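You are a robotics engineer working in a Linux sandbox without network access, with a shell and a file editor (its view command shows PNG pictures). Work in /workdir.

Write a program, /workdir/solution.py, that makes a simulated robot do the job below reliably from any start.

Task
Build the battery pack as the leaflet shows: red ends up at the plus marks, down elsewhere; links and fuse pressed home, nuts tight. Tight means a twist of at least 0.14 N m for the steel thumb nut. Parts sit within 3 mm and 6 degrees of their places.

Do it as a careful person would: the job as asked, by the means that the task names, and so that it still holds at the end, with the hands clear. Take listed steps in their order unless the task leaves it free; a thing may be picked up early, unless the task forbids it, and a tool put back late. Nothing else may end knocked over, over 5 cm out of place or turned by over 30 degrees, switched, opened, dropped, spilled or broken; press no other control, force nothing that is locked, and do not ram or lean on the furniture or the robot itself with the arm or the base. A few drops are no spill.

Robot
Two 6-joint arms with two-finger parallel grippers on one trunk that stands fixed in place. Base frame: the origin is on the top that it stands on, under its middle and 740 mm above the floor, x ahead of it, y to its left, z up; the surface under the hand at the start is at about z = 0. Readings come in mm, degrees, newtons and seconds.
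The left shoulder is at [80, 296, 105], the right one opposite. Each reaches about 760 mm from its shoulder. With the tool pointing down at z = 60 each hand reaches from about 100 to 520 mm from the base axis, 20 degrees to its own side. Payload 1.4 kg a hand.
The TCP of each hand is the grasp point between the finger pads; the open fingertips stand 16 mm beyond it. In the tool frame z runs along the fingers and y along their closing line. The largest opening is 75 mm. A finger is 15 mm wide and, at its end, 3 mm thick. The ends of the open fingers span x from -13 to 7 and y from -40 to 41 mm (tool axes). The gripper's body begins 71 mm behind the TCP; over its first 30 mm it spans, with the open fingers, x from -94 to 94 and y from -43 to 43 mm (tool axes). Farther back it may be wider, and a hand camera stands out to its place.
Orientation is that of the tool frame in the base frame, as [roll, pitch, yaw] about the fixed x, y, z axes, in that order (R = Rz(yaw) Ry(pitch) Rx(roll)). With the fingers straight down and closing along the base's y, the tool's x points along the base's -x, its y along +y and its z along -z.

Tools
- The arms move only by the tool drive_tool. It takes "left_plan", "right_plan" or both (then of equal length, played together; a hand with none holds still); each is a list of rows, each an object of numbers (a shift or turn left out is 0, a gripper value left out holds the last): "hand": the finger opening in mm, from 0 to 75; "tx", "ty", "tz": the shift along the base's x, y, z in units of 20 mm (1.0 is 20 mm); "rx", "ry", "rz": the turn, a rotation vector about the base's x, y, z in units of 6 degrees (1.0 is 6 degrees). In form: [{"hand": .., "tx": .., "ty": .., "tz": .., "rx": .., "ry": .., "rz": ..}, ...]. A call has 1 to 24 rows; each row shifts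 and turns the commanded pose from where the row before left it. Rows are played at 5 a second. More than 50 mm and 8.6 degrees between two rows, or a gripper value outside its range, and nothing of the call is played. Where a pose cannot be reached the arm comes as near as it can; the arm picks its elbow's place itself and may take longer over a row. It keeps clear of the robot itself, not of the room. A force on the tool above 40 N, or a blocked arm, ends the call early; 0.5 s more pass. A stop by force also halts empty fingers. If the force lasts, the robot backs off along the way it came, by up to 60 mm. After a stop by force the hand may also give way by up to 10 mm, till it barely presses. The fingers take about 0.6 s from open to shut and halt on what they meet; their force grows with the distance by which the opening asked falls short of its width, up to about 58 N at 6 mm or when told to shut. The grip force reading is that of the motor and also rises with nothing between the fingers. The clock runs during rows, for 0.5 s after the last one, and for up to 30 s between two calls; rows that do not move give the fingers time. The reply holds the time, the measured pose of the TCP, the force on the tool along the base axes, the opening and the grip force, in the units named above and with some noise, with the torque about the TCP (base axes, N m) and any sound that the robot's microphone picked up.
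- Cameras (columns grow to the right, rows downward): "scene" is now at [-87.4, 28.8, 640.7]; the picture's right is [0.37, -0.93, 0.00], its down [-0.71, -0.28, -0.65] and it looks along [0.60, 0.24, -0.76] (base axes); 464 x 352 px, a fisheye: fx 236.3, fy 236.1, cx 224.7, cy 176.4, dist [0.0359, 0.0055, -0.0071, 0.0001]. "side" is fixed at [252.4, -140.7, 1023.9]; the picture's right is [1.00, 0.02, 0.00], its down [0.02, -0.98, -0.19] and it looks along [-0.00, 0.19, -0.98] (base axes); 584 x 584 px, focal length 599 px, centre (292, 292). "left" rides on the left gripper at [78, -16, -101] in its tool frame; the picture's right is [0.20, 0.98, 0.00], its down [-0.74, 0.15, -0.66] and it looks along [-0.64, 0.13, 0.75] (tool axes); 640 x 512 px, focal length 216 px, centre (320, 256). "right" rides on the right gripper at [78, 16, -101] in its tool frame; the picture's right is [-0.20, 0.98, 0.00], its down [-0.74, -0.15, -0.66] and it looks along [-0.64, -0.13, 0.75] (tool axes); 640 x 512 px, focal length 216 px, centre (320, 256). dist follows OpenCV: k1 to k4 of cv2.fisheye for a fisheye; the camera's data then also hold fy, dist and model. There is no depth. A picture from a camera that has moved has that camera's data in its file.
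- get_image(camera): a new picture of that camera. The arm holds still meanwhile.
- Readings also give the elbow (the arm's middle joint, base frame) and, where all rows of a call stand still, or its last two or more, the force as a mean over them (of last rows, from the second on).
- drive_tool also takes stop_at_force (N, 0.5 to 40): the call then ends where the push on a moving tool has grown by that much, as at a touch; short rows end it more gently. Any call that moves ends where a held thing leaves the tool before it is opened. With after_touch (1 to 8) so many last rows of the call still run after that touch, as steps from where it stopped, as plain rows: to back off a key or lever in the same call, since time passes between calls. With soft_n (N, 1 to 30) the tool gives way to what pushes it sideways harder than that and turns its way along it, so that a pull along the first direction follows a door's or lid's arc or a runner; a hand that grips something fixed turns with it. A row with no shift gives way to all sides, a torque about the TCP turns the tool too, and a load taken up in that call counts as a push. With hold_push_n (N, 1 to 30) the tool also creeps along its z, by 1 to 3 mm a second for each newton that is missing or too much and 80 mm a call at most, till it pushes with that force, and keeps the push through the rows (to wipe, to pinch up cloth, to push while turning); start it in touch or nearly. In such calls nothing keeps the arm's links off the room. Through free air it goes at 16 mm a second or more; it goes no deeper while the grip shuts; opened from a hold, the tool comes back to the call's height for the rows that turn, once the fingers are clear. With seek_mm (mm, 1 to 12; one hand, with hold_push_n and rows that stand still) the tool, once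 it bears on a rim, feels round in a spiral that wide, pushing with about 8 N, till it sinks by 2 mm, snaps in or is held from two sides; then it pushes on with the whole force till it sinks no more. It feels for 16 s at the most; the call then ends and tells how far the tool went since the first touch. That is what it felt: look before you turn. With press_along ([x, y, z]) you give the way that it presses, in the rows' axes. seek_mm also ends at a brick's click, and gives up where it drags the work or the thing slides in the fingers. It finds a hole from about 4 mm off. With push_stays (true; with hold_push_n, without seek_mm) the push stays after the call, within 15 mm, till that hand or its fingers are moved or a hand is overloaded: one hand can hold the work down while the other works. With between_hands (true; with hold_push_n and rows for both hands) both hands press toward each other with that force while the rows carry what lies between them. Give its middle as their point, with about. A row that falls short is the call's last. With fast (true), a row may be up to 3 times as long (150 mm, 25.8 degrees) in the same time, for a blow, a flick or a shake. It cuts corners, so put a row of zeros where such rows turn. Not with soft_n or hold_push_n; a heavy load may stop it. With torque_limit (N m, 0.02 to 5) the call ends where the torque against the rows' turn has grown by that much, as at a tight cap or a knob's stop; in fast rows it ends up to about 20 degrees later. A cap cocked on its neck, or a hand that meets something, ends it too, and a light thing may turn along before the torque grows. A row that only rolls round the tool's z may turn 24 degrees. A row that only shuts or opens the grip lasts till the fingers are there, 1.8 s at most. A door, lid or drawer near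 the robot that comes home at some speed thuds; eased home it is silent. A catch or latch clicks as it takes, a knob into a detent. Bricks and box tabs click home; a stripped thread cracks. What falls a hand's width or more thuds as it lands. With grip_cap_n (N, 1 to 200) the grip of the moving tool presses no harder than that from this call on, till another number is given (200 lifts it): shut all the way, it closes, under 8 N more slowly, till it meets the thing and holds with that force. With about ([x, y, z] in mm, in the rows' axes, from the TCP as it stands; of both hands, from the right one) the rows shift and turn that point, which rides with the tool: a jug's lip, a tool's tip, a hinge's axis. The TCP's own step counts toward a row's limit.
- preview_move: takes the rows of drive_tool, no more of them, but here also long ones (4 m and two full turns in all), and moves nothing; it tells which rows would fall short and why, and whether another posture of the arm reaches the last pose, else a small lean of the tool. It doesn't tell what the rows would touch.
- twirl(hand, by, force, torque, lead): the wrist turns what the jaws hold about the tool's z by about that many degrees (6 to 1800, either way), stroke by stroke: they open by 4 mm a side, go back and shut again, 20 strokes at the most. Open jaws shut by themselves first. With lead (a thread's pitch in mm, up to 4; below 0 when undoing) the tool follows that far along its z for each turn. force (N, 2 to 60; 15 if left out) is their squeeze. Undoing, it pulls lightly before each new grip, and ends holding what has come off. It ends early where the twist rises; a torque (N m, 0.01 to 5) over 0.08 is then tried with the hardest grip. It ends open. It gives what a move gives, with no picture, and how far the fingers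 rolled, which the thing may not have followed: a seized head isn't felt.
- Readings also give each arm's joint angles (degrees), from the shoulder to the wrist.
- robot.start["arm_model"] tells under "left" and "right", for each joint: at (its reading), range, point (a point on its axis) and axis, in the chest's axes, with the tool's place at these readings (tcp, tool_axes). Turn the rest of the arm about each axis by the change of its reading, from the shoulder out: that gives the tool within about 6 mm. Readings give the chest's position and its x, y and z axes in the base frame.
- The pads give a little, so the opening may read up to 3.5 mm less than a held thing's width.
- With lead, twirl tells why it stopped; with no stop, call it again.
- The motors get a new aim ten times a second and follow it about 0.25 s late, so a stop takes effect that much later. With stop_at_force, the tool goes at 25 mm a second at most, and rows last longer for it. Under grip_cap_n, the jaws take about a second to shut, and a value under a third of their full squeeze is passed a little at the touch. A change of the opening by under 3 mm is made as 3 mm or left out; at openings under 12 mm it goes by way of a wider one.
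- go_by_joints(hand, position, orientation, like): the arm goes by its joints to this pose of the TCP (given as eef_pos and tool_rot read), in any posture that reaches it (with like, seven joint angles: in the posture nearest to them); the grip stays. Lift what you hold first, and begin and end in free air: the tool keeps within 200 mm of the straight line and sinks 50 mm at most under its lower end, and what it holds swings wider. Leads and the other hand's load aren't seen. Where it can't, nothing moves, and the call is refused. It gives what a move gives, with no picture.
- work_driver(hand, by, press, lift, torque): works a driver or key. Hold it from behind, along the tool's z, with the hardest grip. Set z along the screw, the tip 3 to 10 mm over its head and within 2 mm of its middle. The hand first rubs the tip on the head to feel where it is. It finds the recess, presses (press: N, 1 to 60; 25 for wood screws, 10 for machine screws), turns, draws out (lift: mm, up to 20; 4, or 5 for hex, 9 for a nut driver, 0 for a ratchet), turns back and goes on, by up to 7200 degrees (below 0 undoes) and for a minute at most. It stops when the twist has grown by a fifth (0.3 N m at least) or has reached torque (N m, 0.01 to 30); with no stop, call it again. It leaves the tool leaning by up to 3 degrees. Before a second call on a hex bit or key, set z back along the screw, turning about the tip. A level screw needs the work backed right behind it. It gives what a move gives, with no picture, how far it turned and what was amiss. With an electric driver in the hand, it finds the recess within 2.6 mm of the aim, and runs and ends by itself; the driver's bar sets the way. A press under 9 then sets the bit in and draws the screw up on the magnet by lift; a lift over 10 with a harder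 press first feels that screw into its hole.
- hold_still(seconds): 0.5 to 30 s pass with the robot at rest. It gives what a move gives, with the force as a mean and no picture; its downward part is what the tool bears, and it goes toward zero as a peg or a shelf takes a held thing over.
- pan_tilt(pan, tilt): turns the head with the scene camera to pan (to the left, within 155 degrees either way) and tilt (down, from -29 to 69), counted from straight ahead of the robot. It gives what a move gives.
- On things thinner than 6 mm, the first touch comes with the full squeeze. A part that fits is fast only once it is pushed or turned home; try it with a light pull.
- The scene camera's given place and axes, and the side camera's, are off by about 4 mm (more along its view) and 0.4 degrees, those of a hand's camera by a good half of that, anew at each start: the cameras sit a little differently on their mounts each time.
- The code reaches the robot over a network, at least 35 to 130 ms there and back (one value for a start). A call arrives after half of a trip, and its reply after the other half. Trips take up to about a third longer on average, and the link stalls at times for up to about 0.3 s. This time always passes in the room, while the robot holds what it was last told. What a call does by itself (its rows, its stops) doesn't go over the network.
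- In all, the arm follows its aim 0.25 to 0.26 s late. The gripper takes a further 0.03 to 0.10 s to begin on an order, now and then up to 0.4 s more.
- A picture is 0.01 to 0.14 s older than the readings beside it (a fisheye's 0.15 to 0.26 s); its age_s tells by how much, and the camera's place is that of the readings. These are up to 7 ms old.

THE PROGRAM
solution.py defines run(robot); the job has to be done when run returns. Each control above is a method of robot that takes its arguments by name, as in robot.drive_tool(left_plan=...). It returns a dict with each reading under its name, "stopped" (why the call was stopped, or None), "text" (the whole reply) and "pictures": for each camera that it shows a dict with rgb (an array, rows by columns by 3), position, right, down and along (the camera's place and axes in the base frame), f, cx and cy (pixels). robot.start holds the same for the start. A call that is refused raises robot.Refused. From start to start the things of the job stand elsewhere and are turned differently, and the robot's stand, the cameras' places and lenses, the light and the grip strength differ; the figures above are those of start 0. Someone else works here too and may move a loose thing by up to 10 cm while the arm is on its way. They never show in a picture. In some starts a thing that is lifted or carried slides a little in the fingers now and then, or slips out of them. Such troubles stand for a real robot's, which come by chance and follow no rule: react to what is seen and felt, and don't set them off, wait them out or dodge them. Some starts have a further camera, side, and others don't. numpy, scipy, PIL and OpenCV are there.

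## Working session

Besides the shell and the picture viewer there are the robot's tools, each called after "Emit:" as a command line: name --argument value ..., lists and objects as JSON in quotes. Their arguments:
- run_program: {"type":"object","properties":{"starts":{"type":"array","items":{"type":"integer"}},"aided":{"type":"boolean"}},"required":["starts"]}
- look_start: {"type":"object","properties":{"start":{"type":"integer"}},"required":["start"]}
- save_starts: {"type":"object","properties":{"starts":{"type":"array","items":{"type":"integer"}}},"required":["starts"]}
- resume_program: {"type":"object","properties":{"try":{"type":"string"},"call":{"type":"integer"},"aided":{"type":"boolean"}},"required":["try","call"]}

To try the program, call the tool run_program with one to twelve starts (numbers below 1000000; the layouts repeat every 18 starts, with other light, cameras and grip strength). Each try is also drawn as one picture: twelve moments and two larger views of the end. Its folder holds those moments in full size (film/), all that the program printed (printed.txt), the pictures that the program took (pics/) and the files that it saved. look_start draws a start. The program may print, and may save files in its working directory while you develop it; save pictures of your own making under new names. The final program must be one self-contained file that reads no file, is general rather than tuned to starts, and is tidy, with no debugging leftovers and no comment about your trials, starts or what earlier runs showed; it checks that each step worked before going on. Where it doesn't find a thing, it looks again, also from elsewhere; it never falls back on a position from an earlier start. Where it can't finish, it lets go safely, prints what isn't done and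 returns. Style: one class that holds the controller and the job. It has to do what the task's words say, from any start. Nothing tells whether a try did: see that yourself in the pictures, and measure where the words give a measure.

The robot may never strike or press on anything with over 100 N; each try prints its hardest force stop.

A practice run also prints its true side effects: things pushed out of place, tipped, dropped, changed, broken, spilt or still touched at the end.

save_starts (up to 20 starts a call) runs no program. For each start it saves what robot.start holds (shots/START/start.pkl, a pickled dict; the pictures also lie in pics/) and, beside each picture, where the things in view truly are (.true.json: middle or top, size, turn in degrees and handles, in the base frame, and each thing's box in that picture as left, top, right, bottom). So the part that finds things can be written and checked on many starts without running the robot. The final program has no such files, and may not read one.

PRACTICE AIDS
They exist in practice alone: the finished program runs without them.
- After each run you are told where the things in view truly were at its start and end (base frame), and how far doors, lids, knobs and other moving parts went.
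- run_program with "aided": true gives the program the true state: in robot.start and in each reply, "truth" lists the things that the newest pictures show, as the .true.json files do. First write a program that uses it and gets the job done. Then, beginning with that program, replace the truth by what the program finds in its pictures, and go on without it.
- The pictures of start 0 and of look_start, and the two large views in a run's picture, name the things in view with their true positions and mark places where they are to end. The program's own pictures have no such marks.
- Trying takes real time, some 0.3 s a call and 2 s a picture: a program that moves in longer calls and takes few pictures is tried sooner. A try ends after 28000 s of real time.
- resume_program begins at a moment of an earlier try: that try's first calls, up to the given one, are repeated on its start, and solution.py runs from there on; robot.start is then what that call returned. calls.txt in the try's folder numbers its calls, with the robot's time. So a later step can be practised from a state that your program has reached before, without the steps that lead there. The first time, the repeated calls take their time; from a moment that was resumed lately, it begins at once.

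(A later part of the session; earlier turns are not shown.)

```bash
cd /workdir && ls && wc -l src/*.py tails/*.py
```

```text
G.pkl
__pycache__
build.py
core.py
dev.py
devlog.py
ex.py
kin.py
old
pics
reg.pkl
runs
shots
solution.py
src
start0
t8.py
t9.py
tails
util.py
v
  245 src/a_geom.py
  108 src/b2_things.py
  147 src/b_model.py
  253 src/c2_find.py
  333 src/c_vision.py
  196 src/e1_motion.py
  120 src/e2_look.py
   23 tails/survey.py
 1425 total
```

```bash
cd /workdir && cat src/a_geom.py src/b_model.py src/b2_things.py
```

```text
"""Builds the battery pack of the leaflet with two arms and their hand cameras.

Lengths are in mm and angles in degrees; a pose is a 4 x 4 matrix. The "world" frame has
its origin on the table under the middle of the pack's base, with y along the pack.
"""
import functools
import heapq
import itertools
from types import SimpleNamespace

import cv2
import numpy as np
from scipy.spatial.transform import Rotation

HANDS = ("left", "right")
OTHER = {"left": "right", "right": "left"}
UP = np.array([0.0, 0.0, 1.0])


# ---------------------------------------------------------------- poses

def turn(vector):
    """Rotation matrix of a rotation vector in degrees."""
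    return cv2.Rodrigues(np.radians(np.asarray(vector, float)))[0]


def angles(rotation):
    """Rotation vector, in degrees, of a rotation matrix."""
    return Rotation.from_matrix(rotation).as_rotvec(degrees=True)


def pose(at=(0, 0, 0), rotation=np.eye(3)):
    result = np.eye(4)
    result[:3, :3], result[:3, 3] = rotation, at
    return result


def spin(x=0.0, y=0.0, z=0.0):
    return pose(rotation=turn([x, y, z]))


def shift(x=0.0, y=0.0, z=0.0):
    return pose((x, y, z))


inverse = np.linalg.inv


def apply(frame, points):
    """Points carried by a pose, or by each of a stack of poses."""
    offset = frame[:3, 3] if frame.ndim == 2 else frame[:, None, :3, 3]
    return np.asarray(points, float) @ np.swapaxes(frame[..., :3, :3], -1, -2) + offset


def unit(vectors):
    vectors = np.asarray(vectors, float)
    return vectors / np.maximum(np.linalg.norm(vectors, axis=-1, keepdims=True), 1e-9)


def axes(z, x):
    """Rotation with this z axis and an x axis as near to x as can be."""
    z = unit(z)
    x = unit(np.asarray(x, float) - z * np.dot(x, z))
    return np.column_stack([x, np.cross(z, x), z])


def twist(frame):
    """Shift and rotation vector of a pose, as six numbers."""
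    return np.concatenate([frame[..., :3, 3], angles(frame[..., :3, :3])], -1)


def untwist(six):
    return pose(six[:3], turn(six[3:]))


def apart(first, second):
    """Distance and angle between two poses."""
    step = twist(inverse(first) @ second)
    return np.linalg.norm(step[:3]), np.linalg.norm(step[3:])


def between(first, second, share):
    rotation = turn(share * angles(second[:3, :3] @ first[:3, :3].T)) @ first[:3, :3]
    return pose(first[:3, 3] + share * (second[:3, 3] - first[:3, 3]), rotation)


def moved(frame, step):
    """The pose shifted by a step given in the outer frame."""
    return pose(step) @ frame


def carry_cover(cover, frame):
    """The covariance of a twist, restated for a frame that rides at this pose."""
    back, lever = frame[:3, :3].T, np.radians(np.cross(np.eye(3), frame[:3, 3])).T
    slopes = np.block([[back, back @ lever], [0 * back, back]])
    return slopes @ cover @ slopes.T


def doubt(*spreads):
    """Covariance from standard deviations: one for the shifts and one for the turns, or all six."""
    return np.diag(np.square(np.repeat(spreads, 6 // len(spreads)), dtype=float))


def cheapest(start, onward, patience):
    """Best-first search that tests a step only when its turn has come.

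    onward(state) yields (cost, least cost still to come, key, test); the test returns the next
    state or None. A state with the key None is a goal. The result is (cost, states) or None.
    """
    heap, reached, order = [(0.0, 0, 0.0, "start", lambda: start, [])], set(), itertools.count(1)
    while heap and patience > 0:
        _, _, spent, key, test, trail = heapq.heappop(heap)
        if key in reached:
            continue
        patience -= 1
        state = test()
        if state is None:
            continue
        if key is None:
            return spent, trail[1:] + [state]
        reached.add(key)
        for cost, rest, step_key, step_test in onward(state):
            heapq.heappush(heap, (spent + cost + rest, next(order), spent + cost, step_key, step_test, trail + [state]))
    return None


# ---------------------------------------------------------------- arm kinematics

UPPER_ARM, FOREARM, FOREARM_BEND, WRIST = 264.0, 252.2, 13.76, 73.9
WRIST_TO_TCP = np.array([43.6, 0.0, 167.0])
ARM_FOOT = {"left": np.array([60.0, 300.0, 105.0]), "right": np.array([60.0, -300.0, 105.0])}
MIRROR = {"left": -1, "right": 1}
JOINT_LOW = np.array([-110.0, -85, 8, -87, 14, -116])
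JOINT_HIGH = np.array([110.0, 112, 168, 87, 166, 116])
JOINT_MIDDLE = np.array([20.0, 30, 80, 50, 90, 0])
PARKED = np.array([-22.0, -32, 116, 66, 90, 0])


def about(axis, degrees):
    """Rotation matrices about one coordinate axis, for an array of angles."""
    c, s = np.cos(np.radians(degrees)), np.sin(np.radians(degrees))
    result = np.zeros(np.shape(degrees) + (3, 3))
    i, j = (axis + 1) % 3, (axis + 2) % 3
    result[..., axis, axis] = 1
    result[..., i, i], result[..., j, j], result[..., j, i], result[..., i, j] = c, c, s, -s
    return result


def chain(hand, q):
    """Tool pose, joint centres and joint axes for joint angles q (..., 6)."""
    q, side = np.asarray(q, float), MIRROR[hand]
    swing = about(2, side * q[..., 0])
    shoulder = ARM_FOOT[hand] + 20 * swing[..., 0]
    elbow = shoulder + UPPER_ARM * (swing @ about(1, q[..., 1]))[..., 2]
    fore = swing @ about(1, q[..., 1] + q[..., 2] - FOREARM_BEND)
    knuckle = elbow + FOREARM * fore[..., 2]
    pitched = swing @ about(1, q[..., 1] + q[..., 2] + q[..., 3])
    wrist = knuckle + WRIST * pitched[..., 2]
    rotation = pitched @ about(0, side * (q[..., 4] - 90)) @ about(2, side * q[..., 5])
    tool = np.zeros(q.shape[:-1] + (4, 4))
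    tool[..., :3, :3], tool[..., :3, 3], tool[..., 3, 3] = rotation, wrist + rotation @ WRIST_TO_TCP, 1
    centres = np.stack([0 * wrist + ARM_FOOT[hand], shoulder, elbow, knuckle, wrist, wrist], -2)
    lines = np.stack([side * swing[..., 2], swing[..., 1], swing[..., 1], swing[..., 1],
                      side * pitched[..., 0], side * rotation[..., 2]], -2)
    return tool, centres, lines


def joints_for(hand, tool):
    """Joint angles (..., 6) for tool poses, elbow up; NaN where the arm is too short."""
    side, rotation = MIRROR[hand], tool[..., :3, :3]
    wrist = tool[..., :3, 3] - rotation @ WRIST_TO_TCP - ARM_FOOT[hand]
    swing = np.degrees(np.arctan2(wrist[..., 1], wrist[..., 0]))
    local = about(2, -swing) @ rotation
    lean = -np.degrees(np.arcsin(np.clip(local[..., 1, 2], -1, 1)))
    pitch = np.degrees(np.arctan2(local[..., 0, 2], local[..., 2, 2])) % 360
    rest = about(0, -lean) @ about(1, -pitch) @ local
    roll = np.degrees(np.arctan2(rest[..., 1, 0], rest[..., 0, 0]))
    out = np.hypot(wrist[..., 0], wrist[..., 1]) - 20 - WRIST * np.sin(np.radians(pitch))
    rise = wrist[..., 2] - WRIST * np.cos(np.radians(pitch))
    cosine = (out ** 2 + rise ** 2 - UPPER_ARM ** 2 - FOREARM ** 2) / (2 * UPPER_ARM * FOREARM)
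    bend = np.arccos(np.where(np.abs(cosine) <= 1, cosine, np.nan))
    lift = np.degrees(np.arctan2(out, rise)
                      - np.arctan2(FOREARM * np.sin(bend), UPPER_ARM + FOREARM * np.cos(bend)))
    elbow = np.degrees(bend) + FOREARM_BEND
    return np.stack([side * swing, lift, elbow, pitch - lift - elbow, 90 + side * lean, side * roll], -1)


def joint_room(q):
    """Degrees that are left to the nearest joint limit; negative where there is no posture."""
    return np.nan_to_num(np.minimum(q - JOINT_LOW, JOINT_HIGH - q).min(-1), nan=-99.0)


# How the true arm departs from its readings. Each joint has an offset, a scale error and a sag
# under the hand's weight; the foot is shifted and tilted; the tool sits a little askew.
FLAW_SPREAD = np.array([3.0] * 6 + [0.7] * 6 + [0.3, 0.3, 0.3, 0.5, 0.5, 0.3]
                       + [7, 7, 5, 1.3, 1.3, 0.3] + [1.5, 1.5, 1.5, 0.3, 0.3, 0.3])


def flaw_terms(hand, q):
    """What the offset, the scale error and the sag of each joint are multiplied by."""
    tool, centres, lines = chain(hand, q)
    weight = (tool @ [-35.0, 0, -100, 1])[..., None, :3]
    return np.stack([1 + 0 * q, (q - JOINT_MIDDLE) / 57, np.cross(lines, weight - centres)[..., 2] / 100], -2)


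def joint_flaws(hand, q, flaws):
    return (flaw_terms(hand, q) * flaws[:18].reshape(3, 6)).sum(-2)


def foot_flaw(hand, flaws):
    return pose(ARM_FOOT[hand]) @ untwist(flaws[18:24]) @ pose(-ARM_FOOT[hand])


def flawed_chain(hand, q, flaws):
    """Like chain, but where the arm truly is when it reads q."""
    tool, centres, lines = chain(hand, q + joint_flaws(hand, q, flaws))
    foot = foot_flaw(hand, flaws)
    return foot @ tool @ untwist(flaws[24:]), apply(foot, centres), lines @ foot[:3, :3].T


def flaw_slopes(hand, q, flaws):
    """True tool poses for postures (n, 6), and their twists per unit of each flaw."""
    tool, centres, lines = flawed_chain(hand, q, flaws)
    at, rotation, every = tool[:, None, :3, 3], tool[:, :3, :3], np.tile(np.eye(3), (len(q), 1, 1))

    def swung(ways, pivots):
        return np.concatenate([np.radians(np.cross(ways, at - pivots)) @ rotation, ways @ rotation], -1)

    joints = (flaw_terms(hand, q)[..., None] * swung(lines, centres)[:, None]).reshape(len(q), 18, 6)
    slopes = [joints, np.concatenate([rotation, 0 * rotation], -1), swung(every, ARM_FOOT[hand]),
              np.tile(np.eye(6), (len(q), 1, 1))]
    return tool, np.concatenate(slopes, 1).transpose(0, 2, 1)


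def fit_flaws(hand, sightings, flaws):
    """The flaws that best explain sightings (posture, true tool pose, weight), and their covariance."""
    q, seen, weights = (np.array(column) for column in zip(*sightings))
    for _ in range(3):
        tool, slopes = flaw_slopes(hand, q, flaws)
        miss = twist(inverse(tool) @ seen)
        trust = weights / (1 + np.einsum("ni,nij,nj->n", miss, weights, miss) / 60)[:, None, None] ** 0.5
        weighted = (trust @ slopes).reshape(-1, len(flaws)).T
        known = np.diag(FLAW_SPREAD ** -2) + weighted @ slopes.reshape(-1, len(flaws))
        flaws = flaws + np.linalg.solve(known, weighted @ miss.ravel() - flaws / FLAW_SPREAD ** 2)
    return flaws, inverse(known)


# ---------------------------------------------------------------- shapes of things

PAINT = {"mat": (62, 95, 128), "plate": (125, 128, 126), "black": (24, 23, 22), "pit": (10, 9, 9),
         "shade": (52, 54, 50), "white": (222, 218, 204), "mark": (205, 200, 200), "rail": (180, 174, 165),
         "red": (185, 38, 30), "cell": (45, 128, 168), "orange": (205, 98, 24), "green": (10, 90, 42),
         "yellow": (195, 165, 20), "fuse": (22, 88, 195), "steel": (170, 166, 155), "fins": (85, 82, 84),
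         "hand": (30, 29, 28), "paper": (205, 198, 185)}
PALETTE = np.array(list(PAINT.values()), float)
CODE = {name: k for k, name in enumerate(PAINT)}


def box(x, y, z, paint, corner=0.0, edges=True):
    """A block; each of x, y, z is a range, or one number for a range about zero."""
    spans = np.array([(-s, s) if np.isscalar(s) else s for s in (x, y, z)], float)
    return SimpleNamespace(low=spans[:, 0], high=spans[:, 1], round=False, paint=paint,
                           corner=corner, edges=edges)


def rod(x, y, radius, z, paint, edges=True):
    solid = box((x - radius, x + radius), (y - radius, y + radius), z, paint, edges=edges)
    solid.round = True
    return solid


def spot(x, y, radius, z, paint):
    """A round mark or hole on a top face."""
    return rod(x, y, radius, (z, z + 0.02), paint)


def patch(x, y, z, paint):
    """A square mark or slot on a top face."""
    return box(x, y, (z, z + 0.02), paint)


def outline(solid, step):
    """Points on the edges of a solid and the edges' directions there."""
    low, high = solid.low, solid.high
    flat = high[2] - low[2] < 0.1
    points, along = [], []
    if solid.round:
        radius = (high[0] - low[0]) / 2
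        a = np.linspace(0, 2 * np.pi, max(12, int(2 * np.pi * radius / step)), endpoint=False)
        for z in (high[2],) if flat else (low[2], high[2]):
            points.append(np.c_[low[0] + radius * (1 + np.cos(a)), low[1] + radius * (1 + np.sin(a)), 0 * a + z])
            along.append(np.c_[-np.sin(a), np.cos(a), 0 * a])
        return np.vstack(points), np.vstack(along)
    for axis in range(2 if flat or solid.corner > 1 else 3):
        trim = solid.corner + 0.8
        length = high[axis] - low[axis] - 2 * trim
        if length < 0:
            continue
        count = int(length / max(step, length / 45)) + 1
        i, j = (axis + 1) % 3, (axis + 2) % 3
        for u, v in itertools.product((low[i], high[i]), (low[j], high[j])):
            line = np.zeros((count, 3))
            line[:, axis], line[:, i], line[:, j] = low[axis] + trim + length * (np.arange(count) + 0.5) / count, u, v
            if not flat or line[0, 2] == high[2]:
                points.append(line)
                along.append(np.tile(np.eye(3)[axis], (count, 1)))
    return np.vstack(points + [np.zeros((0, 3))]), np.vstack(along + [np.zeros((0, 3))])


def shape(solids, step=2.0):
    """Solids packed into arrays, with the points of their edges."""
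    low, high = np.array([s.low for s in solids]), np.array([s.high for s in solids])
    drawn = [(k, *outline(s, step)) for k, s in enumerate(solids) if s.edges]
    drawn.append((0, np.zeros((0, 3)), np.zeros((0, 3))))
    return SimpleNamespace(
        solids=solids, low=low, high=high, step=step, round=np.array([s.round for s in solids]),
        paint=np.array([CODE[s.paint] for s in solids]), bulky=high[:, 2] - low[:, 2] > 0.1,
        least=low.min(0), most=high.max(0), owner=np.concatenate([np.full(len(p), k) for k, p, _ in drawn]),
        points=np.vstack([p for _, p, _ in drawn]), along=np.vstack([a for _, _, a in drawn]))


def distance_to(form, points):
    """Signed distance from points, in the shape's frame, to the shape."""
    low, high, is_round = form.low[form.bulky], form.high[form.bulky], form.round[form.bulky]
    offset = np.abs(points[:, None] - (low + high) / 2)
    gap = offset - (high - low) / 2
    if is_round.any():
        gap[:, is_round, 0] = np.hypot(offset[:, is_round, 0], offset[:, is_round, 1]) - (high - low)[is_round, 0] / 2
        gap[:, is_round, 1] = -1e3
    outside = np.maximum(gap, 0)
    return (np.sqrt(np.einsum("ijk,ijk->ij", outside, outside)) + np.minimum(gap.max(2), 0)).min(1)


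def trace(bodies, origin, rays):
    """First hit of each ray among (shape, pose) bodies: its range, paint and body."""
    reach, paint, which = np.full(len(rays), 1e5), np.zeros(len(rays), int), np.full(len(rays), -1)
    for number, (form, frame) in enumerate(bodies):
        start = (origin - frame[:3, 3]) @ frame[:3, :3]
        way = rays @ frame[:3, :3] + 1e-12
        a, b = (form.least - start) / way, (form.most - start) / way
        enter, leave = np.minimum(a, b).max(1), np.maximum(a, b).min(1)
        near = np.flatnonzero((enter <= leave) & (leave > 0) & (enter < reach))
        if not len(near):
            continue
        way = way[near]
        spans = []
        for axis in range(3):
            a = (form.low[:, axis] - start[axis]) / way[:, axis, None]
            b = (form.high[:, axis] - start[axis]) / way[:, axis, None]
            spans.append((np.minimum(a, b), np.maximum(a, b)))
        enter, leave = np.maximum(spans[0][0], spans[1][0]), np.minimum(spans[0][1], spans[1][1])
        if form.round.any():
            low, high = form.low[form.round, :2], form.high[form.round, :2]
            centre, flat = (low + high) / 2 - start[:2], (way[:, :2] ** 2).sum(1)[:, None]
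            middle = way[:, :2] @ centre.T / flat
            half = middle ** 2 - ((centre ** 2).sum(1) - (high - low)[:, 0] ** 2 / 4) / flat
            half = np.where(half > 0, np.sqrt(np.abs(half)), -1.0)
            enter[:, form.round], leave[:, form.round] = middle - half, middle + half
        enter, leave = np.maximum(enter, spans[2][0]), np.minimum(leave, spans[2][1])
        enter[(enter > leave) | (enter < 1)] = 1e6
        first = enter.argmin(1)
        hit = enter[np.arange(len(near)), first]
        closer = hit < reach[near]
        near = near[closer]
        reach[near], paint[near], which[near] = hit[closer], form.paint[first[closer]], number
    return reach, paint, which


def clearance(centres, radii, bodies, far=16.0):
    """Least gap between each set of balls (sets, balls, 3) and the bodies; far at the most."""
    gaps = np.full(len(centres), far)
    low, high = centres - (radii[:, None] + far), centres + (radii[:, None] + far)
    set_low, set_high = low.min(1), high.max(1)
    for form, frame in bodies:
        middle = apply(frame, (form.least + form.most) / 2)
        half = np.abs(frame[:3, :3]) @ (form.most - form.least) / 2
        sets = np.flatnonzero(((set_low < middle + half) & (set_high > middle - half)).all(1) & (gaps > -20))
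        if len(sets):
            row, ball = np.nonzero(((low[sets] < middle + half) & (high[sets] > middle - half)).all(2))
            local = (centres[sets[row], ball] - frame[:3, 3]) @ frame[:3, :3]
            np.minimum.at(gaps, sets[row], distance_to(form, local) - radii[ball])
    return gaps


def ball_gaps(centres, radii, others, other_radii):
    """Least gap between each set of balls (sets, balls, 3) and one other set."""
    gaps = np.empty(len(centres))
    for k, balls in enumerate(centres):
        squares = (balls ** 2).sum(1)[:, None] + (others ** 2).sum(1) - 2 * balls @ others.T
        gaps[k] = (np.sqrt(np.abs(squares)) - radii[:, None] - other_radii).min()
    return gaps



# ---------------------------------------------------------------- the workplace and the parts

SEATS = [(x, y) for x in (18, -18) for y in (42, 14, -14, -42)]
ROWS, STUDS = (42, 14, -14, -42), (72, -72)
PLATE_TOP, BASE_TOP, SEAT_FLOOR, SHOULDER, STUD_TOP = 10.0, 27.0, 16.0, 73.0, 104.5
MARK_X, FUSE_Y = 34.5, -38.0
PLUS_LAYOUT = [(x > 0) == (y in (14, -42)) for x, y in SEATS]


def base_shape(plus):
    """The pack's base in its fixture, with a red or white mark beside each seat."""
    return shape(
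        [box(42, 85, (PLATE_TOP, BASE_TOP), "black", 5)] + [spot(x, y, 9.4, BASE_TOP, "pit") for x, y in SEATS]
        + [spot(np.sign(x) * MARK_X, y, 5.4, BASE_TOP, "red" if red else "mark") for (x, y), red in zip(SEATS, plus)]
        + [box(sorted((s * 43.2, s * 50.6)), 50.6, (PLATE_TOP, 20), "rail", 1) for s in (-1, 1)]
        + [box(24.8, sorted((s * 86.1, s * 93.6)), (PLATE_TOP, 20), "rail", 1) for s in (-1, 1)], 3)


FIXTURE = [
    shape([box((-129.6, 109.4), 269.5, (6.9, 9.9), "plate", 6), box((-129, 109), 269, (0, 7), "shade", edges=False)], 5),
    shape([box((-102.1, 82.1), (162.8, 247.2), (PLATE_TOP, 22), "black", 4)], 4),
    shape([box((-93, -71), (y - 7, y + 7), (PLATE_TOP, 18), "black", 1) for y in (-130, -168, -206, -244)]
          + [box((-2, 10), (-245, -219), (PLATE_TOP, 18), "black", 1)], 2.5)]
FITTINGS = [
    shape([solid for y in STUDS for solid in (rod(0, y, 5.2, (BASE_TOP, SHOULDER), "steel", False),
                                              rod(0, y, 2.5, (SHOULDER, STUD_TOP), "steel", False))]),
    shape([rod(x, y, 2, (PLATE_TOP, 16), "steel", False) for x in (24, -20) for y in (-136, -176)]),
    shape([box((62, 98), (y - 3, y + 3), (PLATE_TOP, 18), "black", edges=False) for y in (-58, 58)])]
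TABLE = shape([box((-400, 400), (-900, 595), (-30, 0), "mat", edges=False)])
ROOM = [shape([box((52, 420), (268, 600), (335, 520), "paper", edges=False)]),
        shape([box((390, 420), 900, (0, 900), "paper", edges=False)]),
        shape([box((-90, 60), (-565, -372), (0, 35), "yellow", edges=False)]),
        shape([box((-330, 400), (-900, -610), (0, 70), "green", edges=False)])]
LEAFLET = shape([box((0, 6), 215, (0, 320), "paper", edges=False)])
STAND = shape([rod(0, 0, 52, (0, 30), "hand", False), rod(0, 0, 34, (30, 700), "hand", False)]
              + [box((24, 96), (y - 105, y + 105), (0, 22), "hand", edges=False) for y in (-300, 300)]
              + [rod(60, y, 42, (22, 90), "hand", False) for y in (-300, 300)])

SHAPES = {
    "cell": shape([rod(0, 0, 9, (0, 56), "cell"), rod(0, 0, 9, (56, 63.5), "red"),
                   rod(0, 0, 4, (63.5, 65), "steel", False)], 2),
    "holder": shape([box(29.9, 82, (0.2, 8), "white", 3)] + [spot(x, y, 9.5, 8, "shade") for x, y in SEATS]
                    + [spot(0, y, 2.9, 8, "shade") for y in STUDS]
                    + [patch(5.2, (y - 3.2, y + 3.2), 8, "shade") for y in ROWS], 2.5),
    "link": shape([box(23.6, 6.2, (0.3, 9.7), "orange", 0.5), box(4.8, 2.9, (-7.9, 0.4), "orange")], 1.5),
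    "spacer": shape([rod(0, 0, 5.5, (0, 14), "black")], 1.2),
    "board": shape([box(20, 82, (0, 1.6), "green", 1), box(4, (FUSE_Y - 10, FUSE_Y + 10), (1.6, 9.6), "black"),
                    box((-1.5, 13.7), (41.6, 50.6), (1.6, 10.3), "yellow"),
                    box(12.6, 14.6, (1.6, 13.6), "fins", edges=False)], 2),
    "nut": shape([rod(0, 0, 9.4, (5, 14), "steel"), rod(0, 0, 6, (0, 5), "steel"), spot(0, 0, 2.3, 14, "black")], 1.2),
    "fuse": shape([box(9.2, 2.7, (0, 11.1), "fuse"), box(2.3, 2.15, (-7.2, 0), "fuse"),
                   box(8.2, 0.5, (-7, 0), "steel", edges=False)], 1)}
NEEDED = {"cell": 8, "holder": 1, "link": 4, "spacer": 2, "board": 1, "nut": 2, "fuse": 1}


# ---------------------------------------------------------------- the gripper

TIP, FINGER_FRONT, OPEN = 16.0, 7.0, 74.0


def finger_back(z):
    return np.interp(z, [-58, -50, -36, -18, -5, 8, 13, 16], [-94, -75, -52, -34, -22.5, -10.8, -7, -3])


def finger_thickness(z):
    return np.interp(z, [-55, -30, -12, 16], [22, 15, 7.6, 2.8])


@functools.lru_cache(maxsize=None)
def gripper_shape(width):
    """The gripper as a camera sees it, a little oversize."""
    solids = [box((-94, 8), 45, (-100, -64), "hand", edges=False), rod(-44, 0, 31, (-200, -100), "hand", False)]
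    levels = [-64, -52, -40, -29, -19, -10, -3, 3, 8, 12, 16.5]
    for low, high in zip(levels, levels[1:]):
        for side in (-1, 1):
            span = sorted((side * (width / 2 + 0.2), side * (width / 2 + finger_thickness(low) + 0.5)))
            solids.append(box((finger_back(low), FINGER_FRONT + 0.5), span, (low, high), "hand", edges=False))
    return shape(solids)


@functools.lru_cache(maxsize=None)
def gripper_balls(hand, width):
    """Balls that fill the gripper and its camera: centres in the tool frame, and radii."""
    balls, z = [], TIP - 1.6
    while z > -62:
        radius = finger_thickness(z) / 2
        back, front = finger_back(z) + 1.2 * radius, FINGER_FRONT - radius
        for x in np.linspace(back, front, int((front - back) / (1.7 * radius)) + 2):
            balls += [(x, side * (width / 2 + radius), z, radius + 0.04 * (TIP - 2 - z)) for side in (-1, 1)]
        z -= 1.6 * radius
    balls += [(x, y, -82, 23) for x in (-78, -54, -31, -8) for y in (-29, 0, 29)]
    balls += [(-44, 0, z, 36) for z in (-115, -145, -175)] + [(x, 0, -120, 15) for x in (0, 22, 44, 66)]
    balls.append((90, 16 * MIRROR[hand], -115, 26))
    balls = np.array(balls)
    return balls[:, :3], balls[:, 3]


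ARM_RADII = np.array([42.0] * 6 + [46] + [36] * 5 + [42, 38, 38, 36, 36])


def arm_balls(centres, lines):
    """Centres of balls along the links of an arm; see ARM_RADII."""
    shoulder, elbow, knuckle, wrist = (centres[..., k, None, :] for k in (1, 2, 3, 4))
    shares, motor = np.arange(6)[:, None] / 6, 38 * lines[..., 4, None, :]
    return np.concatenate([shoulder + shares * (elbow - shoulder), elbow + shares * (knuckle - elbow),
                           knuckle, (knuckle + wrist) / 2, wrist, wrist + motor, wrist - motor], -2)
```

```bash
cd /workdir && cat src/c_vision.py
```

```text
# ---------------------------------------------------------------- pictures

GAMMA = 2.2
VIVID = [CODE[name] for name in ("red", "cell", "orange", "green", "yellow", "fuse")]


def colour_table():
    """The paint that each colour stands for, in steps of 4; -1 where it stands for none."""
    r, g, b = np.meshgrid(*[np.arange(2.0, 256, 4)] * 3, indexing="ij")
    total = r + g + b
    grey = (np.abs(r / total - 0.34) < 0.055) & (np.abs(b / total - 0.325) < 0.055)
    rules = {"black": (total < 125) & (b < 1.4 * r + 12) & (r < 1.6 * b + 12) & (g < 1.3 * r + 12),
             "red": (r > 0.5 * total) & (g < 0.37 * r + 0.6 * np.minimum(b, g) - 0.03 * r) & (r > 60),
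             "orange": (r > 0.5 * total) & (g < 0.68 * r) & (r > 60),
             "yellow": (b < 0.17 * total) & (g < 1.1 * r) & (r > 70),
             "green": (g > 0.48 * total) & (g > 1.3 * b) & (g > 35),
             "fuse": (r < 0.17 * total) & (g < 0.6 * b) & (b > 95),
             "cell": (r < 0.195 * total) & (g > 0.66 * b) & (g > 62),
             "mat": b > 1.3 * r, "white": grey & (total > 500), "plate": grey}
    return np.select(list(rules.values()), [CODE[name] for name in rules], -1).astype(np.int8)


COLOUR_TABLE = colour_table()


def classify(colours):
    steps = np.clip(colours / 4, 0, 63).astype(int)
    return COLOUR_TABLE[steps[..., 0], steps[..., 1], steps[..., 2]]


def make_view(picture, frame):
    """A picture with its camera; the frame has x to the right, y down and z along the view."""
    return SimpleNamespace(image=picture["rgb"].astype(np.float32), frame=frame, gain=np.ones(3),
                           f=picture["f"], centre=np.array([picture["cx"], picture["cy"]]) - 0.5,
                           bend=picture.get("dist") if picture.get("model") == "fisheye" else None, own=[])


def camera_frame(picture):
    return pose(picture["position"], axes(picture["along"], picture["right"]))


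def fisheye_radius(view, angle):
    return angle * (1 + sum(k * angle ** (2 * i + 2) for i, k in enumerate(view.bend)))


def pixels(view, points):
    """Pixel places of world points; far outside the picture for what lies behind."""
    local = (points - view.frame[:3, 3]) @ view.frame[:3, :3]
    if view.bend is None:
        scale = 1 / np.maximum(local[..., 2], 1e-3)
    else:
        off = np.maximum(np.hypot(local[..., 0], local[..., 1]), 1e-6)
        scale = fisheye_radius(view, np.arctan2(off, local[..., 2])) / off
    return view.centre + view.f * local[..., :2] * scale[..., None]


def rays_of(view, places):
    flat = (np.asarray(places, float) - view.centre) / view.f
    if view.bend is not None:
        radius = np.maximum(np.linalg.norm(flat, axis=-1, keepdims=True), 1e-6)
        angle = radius
        for _ in range(5):
            angle = angle * radius / fisheye_radius(view, angle)
        flat = flat * np.tan(np.minimum(angle, 1.5)) / radius
    return unit(np.concatenate([flat, np.ones_like(flat[..., :1])], -1)) @ view.frame[:3, :3].T


def on_level(view, places, height):
    """World points at this height that the pixels show."""
    rays, eye = rays_of(view, places), view.frame[:3, 3]
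    return eye + rays * ((height - eye[2]) / np.minimum(rays[..., 2], -1e-3))[..., None]


def in_picture(view, places, border=3):
    size = np.array(view.image.shape[1::-1])
    return ((places > border) & (places < size - 1 - border)).all(-1)


def sample(image, places):
    places = np.clip(places, -10, 2000).astype(np.float32)
    rows = places.reshape(-1, places.shape[-2], 2)
    found = cv2.remap(image, rows[..., 0], rows[..., 1], cv2.INTER_LINEAR, borderMode=cv2.BORDER_REPLICATE)
    return found.reshape(places.shape[:-1] + image.shape[2:])


def body_edges(form, frame, eye):
    """Edge points of a body, with its rods' outlines as seen from the eye; their directions and paints."""
    points, along, owner = [form.points], [form.along], [form.owner]
    local = apply(inverse(frame), eye)
    for k in np.flatnonzero(form.round & form.bulky):
        low, high = form.low[k], form.high[k]
        centre, radius = (low + high)[:2] / 2, (high[0] - low[0]) / 2
        away = local[:2] - centre
        if not form.solids[k].edges or np.hypot(*away) < 1.2 * radius or high[2] - low[2] < 3:
            continue
        z = np.linspace(low[2] + 1, high[2] - 1, int((high[2] - low[2]) / form.step) + 1)
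        for side in (-1, 1):
            a = np.arctan2(away[1], away[0]) + side * np.arccos(radius / np.hypot(*away))
            points.append(np.c_[np.tile(centre + radius * np.array([np.cos(a), np.sin(a)]), (len(z), 1)), z])
            along.append(np.tile(UP, (len(z), 1)))
            owner.append(np.full(len(z), k))
    return apply(frame, np.vstack(points)), np.vstack(along) @ frame[:3, :3].T, form.paint[np.concatenate(owner)]


def seen_edges(view, bodies, others):
    """The edges of the bodies that the view should show, with the paints on both sides."""
    eye = view.frame[:3, 3]
    found = [body_edges(form, frame, eye) for form, frame in bodies]
    points, along, own = (np.concatenate(column) for column in zip(*found))
    body = np.concatenate([np.full(len(f[0]), k) for k, f in enumerate(found)])
    at = pixels(view, points)
    run = pixels(view, points + 0.2 * along) - at
    length = np.linalg.norm(run, axis=1) * 5 * np.linalg.norm(points - eye, axis=1) / view.f
    keep = in_picture(view, at, 5) & (length > 0.15)
    points, at, run, body, own = (x[keep] for x in (points, at, run, body, own))
    normal = unit(run[:, ::-1] * (1, -1))
    everything = list(bodies) + list(others) + view.own
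    steps = np.array([0.0, -1.0, 1.0, -2.5, 2.5])
    reach, paint, which = (x.reshape(5, -1) for x in trace(
        everything, eye, rays_of(view, at + steps[:, None, None] * normal).reshape(-1, 3)))
    depth = np.linalg.norm(points - eye, axis=1)
    hand = which >= len(bodies) + len(others)
    keep = (reach[0] > depth - 0.6) & (paint[1] != paint[2]) & ~(hand & (reach < depth + 3)).any(0)
    keep &= (reach[1:3] > depth - 12).all(0) & (which[1:3] == body).any(0)
    keep &= np.linalg.norm(PALETTE[paint[2]] - PALETTE[paint[1]], axis=1) > 30
    clean = (paint[1] == paint[3]) & (paint[2] == paint[4])
    facing = np.where((which[1] == body) & ((paint[1] == own) | (paint[2] != own) | (which[2] != body)), 1, -1)
    return SimpleNamespace(points=points[keep], normal=normal[keep], before=paint[1][keep], after=paint[2][keep],
                           clean=clean[keep], facing=facing[keep])


def edge_strength(image, view, edges, at, gap):
    """How like the expected change of paint the picture is across these places: 0 to 1."""
    before, after = (sample(image, at + s * gap * edges.normal) / view.gain for s in (-1, 1))
    want = PALETTE[edges.after] - PALETTE[edges.before]
    change = after - before
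    share = (change * want).sum(-1) / (want ** 2).sum(-1)
    agreement = share * np.linalg.norm(want, axis=-1) / (np.linalg.norm(change, axis=-1) + 4)
    return np.clip(2 * share, 0, 1) * np.clip(agreement, 0, 1) ** 2


def measure_edges(view, edges, at, span):
    """Offsets in pixels from these places to the edges in the picture, and their weights.

    A vivid paint is known by its hue, whatever lies beside it; steel mirrors its surroundings, so
    any contrast counts there; elsewhere the colour has to change as the two paints say.
    """
    steps = np.arange(-span - 1.5, span + 1.6, 0.5)
    line = at[:, None] + steps[:, None] * edges.normal[:, None]
    beside = 0.7 * edges.normal[:, None, ::-1] * (1, -1)
    colours = (sample(view.image, line + beside) + sample(view.image, line - beside)) / (2 * view.gain)
    want = PALETTE[edges.after] - PALETTE[edges.before]
    size = np.linalg.norm(want, axis=1)[:, None]
    change = (colours[:, 4:] + colours[:, 3:-1] - colours[:, 1:-3] - colours[:, :-4]) / 2
    wide = colours[:, 6:] - colours[:, :-6]
    slope = np.einsum("nkc,nc->nk", change, want) / size ** 2
    likeness = np.clip(np.einsum("nkc,nc->nk", wide, want) / size / (np.linalg.norm(wide, axis=2) + 4), 0, 1) ** 2
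    own = np.where(edges.facing > 0, edges.before, edges.after)
    vivid = np.isin(own, VIVID)
    shiny = (own == CODE["steel"]) & (edges.before + edges.after - own != CODE["black"])
    if vivid.any() or shiny.any():
        inside = (classify(colours) == own[:, None]).astype(float)
        drop = (inside[:, :-6] + inside[:, 1:-5] - inside[:, 6:] - inside[:, 5:-1]) * edges.facing[:, None]
        likeness[vivid], likeness[shiny] = np.clip(drop[vivid], 0, 1), 0.45
        slope[vivid | shiny] = np.linalg.norm(change[vivid | shiny], axis=2) / 110
    inner = slope[:, 1:-1]
    peak = (inner >= slope[:, :-2]) & (inner > slope[:, 2:])
    nearness = np.exp(-0.5 * (steps[3:-3] / (0.8 * span)) ** 2)
    merit = peak * np.sqrt(np.clip(inner, 0, 0.8)) * likeness * nearness
    best, row = merit.argmax(1), np.arange(len(at))
    weight = (merit[row, best] > 0) * np.clip(4 * inner[row, best] - 0.3, 0, 1) * likeness[row, best]
    # The lens blurs light, not picture values: the edge itself is placed in linear light.
    window = colours[row[:, None], np.clip(best[:, None] + np.arange(-1, 8), 0, len(steps) - 1)]
    light = (np.maximum(window, 0) / 100) ** GAMMA
    rise = np.diff(np.einsum("nkc,nc->nk", light, light[:, -2] - light[:, 1]), axis=1)
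    rise = np.maximum(rise - 0.3 * rise.max(1, keepdims=True), 0) + 1e-9
    offset = steps[3:-3][best] + rise @ np.arange(-1.75, 2, 0.5) / rise.sum(1)
    return offset, weight * np.clip(size[:, 0] / 90, 0.3, 1) * np.where(edges.clean, 1, 0.3)


def balance(view, edges):
    """Sets the picture's colour gain from the plate beside its edges."""
    at = pixels(view, edges.points)
    found = [sample(view.image, at[side == CODE["plate"]] + 4 * s * edges.normal[side == CODE["plate"]])
             for s, side in ((-1, edges.before), (1, edges.after)) if (side == CODE["plate"]).sum() > 15]
    if found:
        view.gain = np.maximum(np.percentile(np.vstack(found), 60, axis=0) / PAINT["plate"], 0.2)


def edge_slopes(view, edges, points, frame):
    """How far each edge moves across itself, in pixels, per mm and degree that the frame moves."""
    at = pixels(view, points)
    push = np.stack([((pixels(view, points + 0.1 * frame[:3, k]) - at) * edges.normal).sum(1) * 10
                     for k in range(3)], 1)
    return at, np.hstack([push, np.radians(np.cross(apply(inverse(frame), points), push))])


def align(views, bodies, others, frame, cover, spans):
    """Moves a frame that carries the bodies until their edges lie on those in the views.

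    The covariance gives the doubt in the frame's six freedoms, in its own axes. The result holds
    the new frame, its covariance and the share of the expected edges that was found.
    """
    prior = inverse(cover)
    now, known, score, count = frame, prior, 0.0, 0
    for span in spans:
        carry = now @ inverse(frame)
        placed = [(form, carry @ place) for form, place in bodies]
        rows = []
        for view in views:
            edges = seen_edges(view, placed, others)
            if len(edges.points):
                at, slopes = edge_slopes(view, edges, edges.points, now)
                rows.append((slopes, *measure_edges(view, edges, at, span), np.where(edges.clean, 1, 0.3)))
        if not rows:
            break
        slopes, offset, weight, due = (np.concatenate(column) for column in zip(*rows))
        drift, step = twist(inverse(frame) @ now), np.zeros(6)
        for scale in np.geomspace(0.7 * span, max(0.45, 0.15 * span), 6):
            left = offset - slopes @ step
            trust = weight / (1 + (left / scale) ** 2) ** 2 / (1.5 * scale) ** 2
            known = prior + (slopes.T * trust) @ slopes
            step = np.linalg.solve(known, slopes.T @ (trust * offset) - prior @ drift)
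        now = now @ untwist(step)
        good = np.clip(4 * weight, 0, 1) * np.exp(-0.5 * ((offset - slopes @ step) / 0.8) ** 2)
        score, count = (good * due).sum() / due.sum(), due.sum()
    return SimpleNamespace(frame=now, cover=inverse(known), score=score, count=count)


def best_shift(view, bodies, others, frame, steps, blur):
    """The frame moved by the one of these twists that best lays the bodies' edges on the picture."""
    edges = seen_edges(view, bodies, others)
    if len(edges.points) < 5:
        return frame
    few = np.linspace(0, len(edges.points) - 1, min(350, len(edges.points))).astype(int)
    edges = SimpleNamespace(**{name: value[few] for name, value in vars(edges).items()})
    local = apply(inverse(frame), edges.points)
    turns = Rotation.from_rotvec(steps[:, 3:], degrees=True).as_matrix()
    at = pixels(view, apply(frame, np.einsum("hij,nj->hni", turns, local) + steps[:, None, :3]))
    strength = edge_strength(cv2.GaussianBlur(view.image, (0, 0), 0.5 * blur), view, edges, at, blur)
    return frame @ untwist(steps[strength.mean(1).argmax()])


def grid(*ranges):
    """All twists with each freedom in (-limit, limit); a range is (limit, count) or 0."""
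    return np.array(list(itertools.product(*[np.linspace(-r[0], r[0], r[1]) if r else [0.0] for r in ranges])))


def fixture_in(view, landmarks):
    """Searches a wide view, given in the base frame, for the fixture standing on the table."""
    frame, table = shift(320), [(TABLE, shift(320))]
    for steps, blur in ((grid((120, 21), (270, 46), 0, 0, 0, (8, 5)), 2.5), (grid((10, 7), (10, 7), 0, 0, 0, (3, 7)), 1.5)):
        frame = best_shift(view, [(form, frame) for form, _ in landmarks], table, frame, steps, blur)
    bodies = [(form, frame) for form, _ in landmarks]
    balance(view, seen_edges(view, bodies, table))
    found = align([view], bodies, table, frame, doubt(8, 8, 6, 0.5, 0.5, 3), (3, 2, 2))
    found.frame = pose(found.frame[:3, 3] * (1, 1, 0), axes(UP, found.frame[:3, 0]))
    return found


def register(view, tool, mount, riders, landmarks, others, cover):
    """The pose of a hand's tool at which the landmarks lie where its camera's view shows them."""
    riders = [(form, inverse(tool) @ frame) for form, frame in riders]

    def put(frame):
        view.frame, view.own = frame @ mount, [(form, frame @ place) for form, place in riders]
        return frame

    def undo(frame, apparent):
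        return put(frame @ inverse(apparent) @ frame)

    spread = np.sqrt(np.diag(cover))
    blur = spread[:3].max() + 4 * spread[3:].max()
    gain = view.gain
    for search in (True,) if blur > 6 else (False, True):
        now = put(tool)
        if search:
            now = undo(now, best_shift(view, landmarks, others, now, grid(0, 0, 0, (10, 17), (10, 17), (7.5, 7)), 4))
            now = undo(now, best_shift(view, landmarks, others, now, grid((8, 5), (8, 5), (10, 3), *[(2, 3)] * 3), 3))
        balance(view, seen_edges(view, landmarks, others))
        found = align([view], landmarks, others, now, doubt(10, 4) if search else 3 * cover,
                      (8, 6, 4, 3, 2, 2) if search else (5, 3, 2) if blur > 2.5 else (3, 2))
        found.frame = undo(now, found.frame)
        miss = twist(inverse(tool) @ found.frame)
        found.sure = found.score > 0.5 and found.count > 50 and miss @ np.linalg.solve(cover, miss) < 120
        if found.sure:
            return found
        view.gain = gain
        if found.count < 120:
            break
    return SimpleNamespace(frame=put(tool), cover=cover, sure=False, score=found.score, count=found.count)


FINGER_LEVELS = [-25, -18, -12, -5, 2, 8, 13, 16]
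FINGER_OUTER = ([6.2, 6.4, 6.1, 6.0, 6.0, 6.0, 6.3, 4.5], [12.6, 9.4, 7.5, 6.3, 5.1, 4.0, 2.9, 2.8])
FINGER_INNER = ([-38, -31, -27.8, -22.2, -15.8, -10.3, -6.4, -0.7], [0, 0, 0.8, 0.3, 0, 0, 0.1, 0.3])


def finger_edges(view, width):
    """The outline of both fingers in a view whose frame is the camera's pose in the tool frame."""
    points, along, outward = [], [], []
    for side in (-1, 1):
        for (x, y), out, last in [(FINGER_OUTER, 1, -24)] + [(FINGER_INNER, -1, -8)] * (width > 40):
            z = np.arange(14.5, last, -1.2)
            line = np.c_[np.interp(z, FINGER_LEVELS, x), side * (width / 2 + np.interp(z, FINGER_LEVELS, y)), z]
            points, along = points + [line], along + [np.gradient(line, axis=0)]
            outward.append(np.tile((0, side * out, 0), (len(z), 1)))
        points.append(np.tile((FINGER_OUTER[0][-1], side * (width / 2 + 0.7), TIP), (4, 1)))
        along, outward = along + [np.tile((0, 1, 0), (4, 1))], outward + [np.tile(UP, (4, 1))]
    points, along, outward = np.vstack(points), np.vstack(along), np.vstack(outward)
    at = pixels(view, points)
    normal = unit((pixels(view, points + 0.2 * along) - at)[:, ::-1] * (1, -1))
    normal *= np.sign(((pixels(view, points + 0.3 * outward) - at) * normal).sum(1))[:, None]
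    every = np.ones(len(at), int)
    return SimpleNamespace(points=points, normal=normal, before=CODE["hand"] * every, after=CODE["plate"] * every,
                           clean=every > 0, facing=every)


def fit_mount(views, mount):
    """The camera's pose in the tool frame at which the fingers lie where its views show them."""
    for span in (9, 7, 5, 4, 3, 2, 2):
        known, pull = np.eye(3), np.zeros(3)
        for view in views:
            view = SimpleNamespace(**{**vars(view), "frame": mount})
            edges = finger_edges(view, view.width)
            at, slopes = edge_slopes(view, edges, edges.points, np.eye(4))
            offset, weight = measure_edges(view, edges, at, span)
            weighted = slopes[:, :3].T * weight / (1 + (offset / (0.4 * span)) ** 2) ** 2
            known, pull = known + weighted @ slopes[:, :3], pull + weighted @ offset
        mount = moved(mount, -np.linalg.solve(known, pull))
    return mount
```

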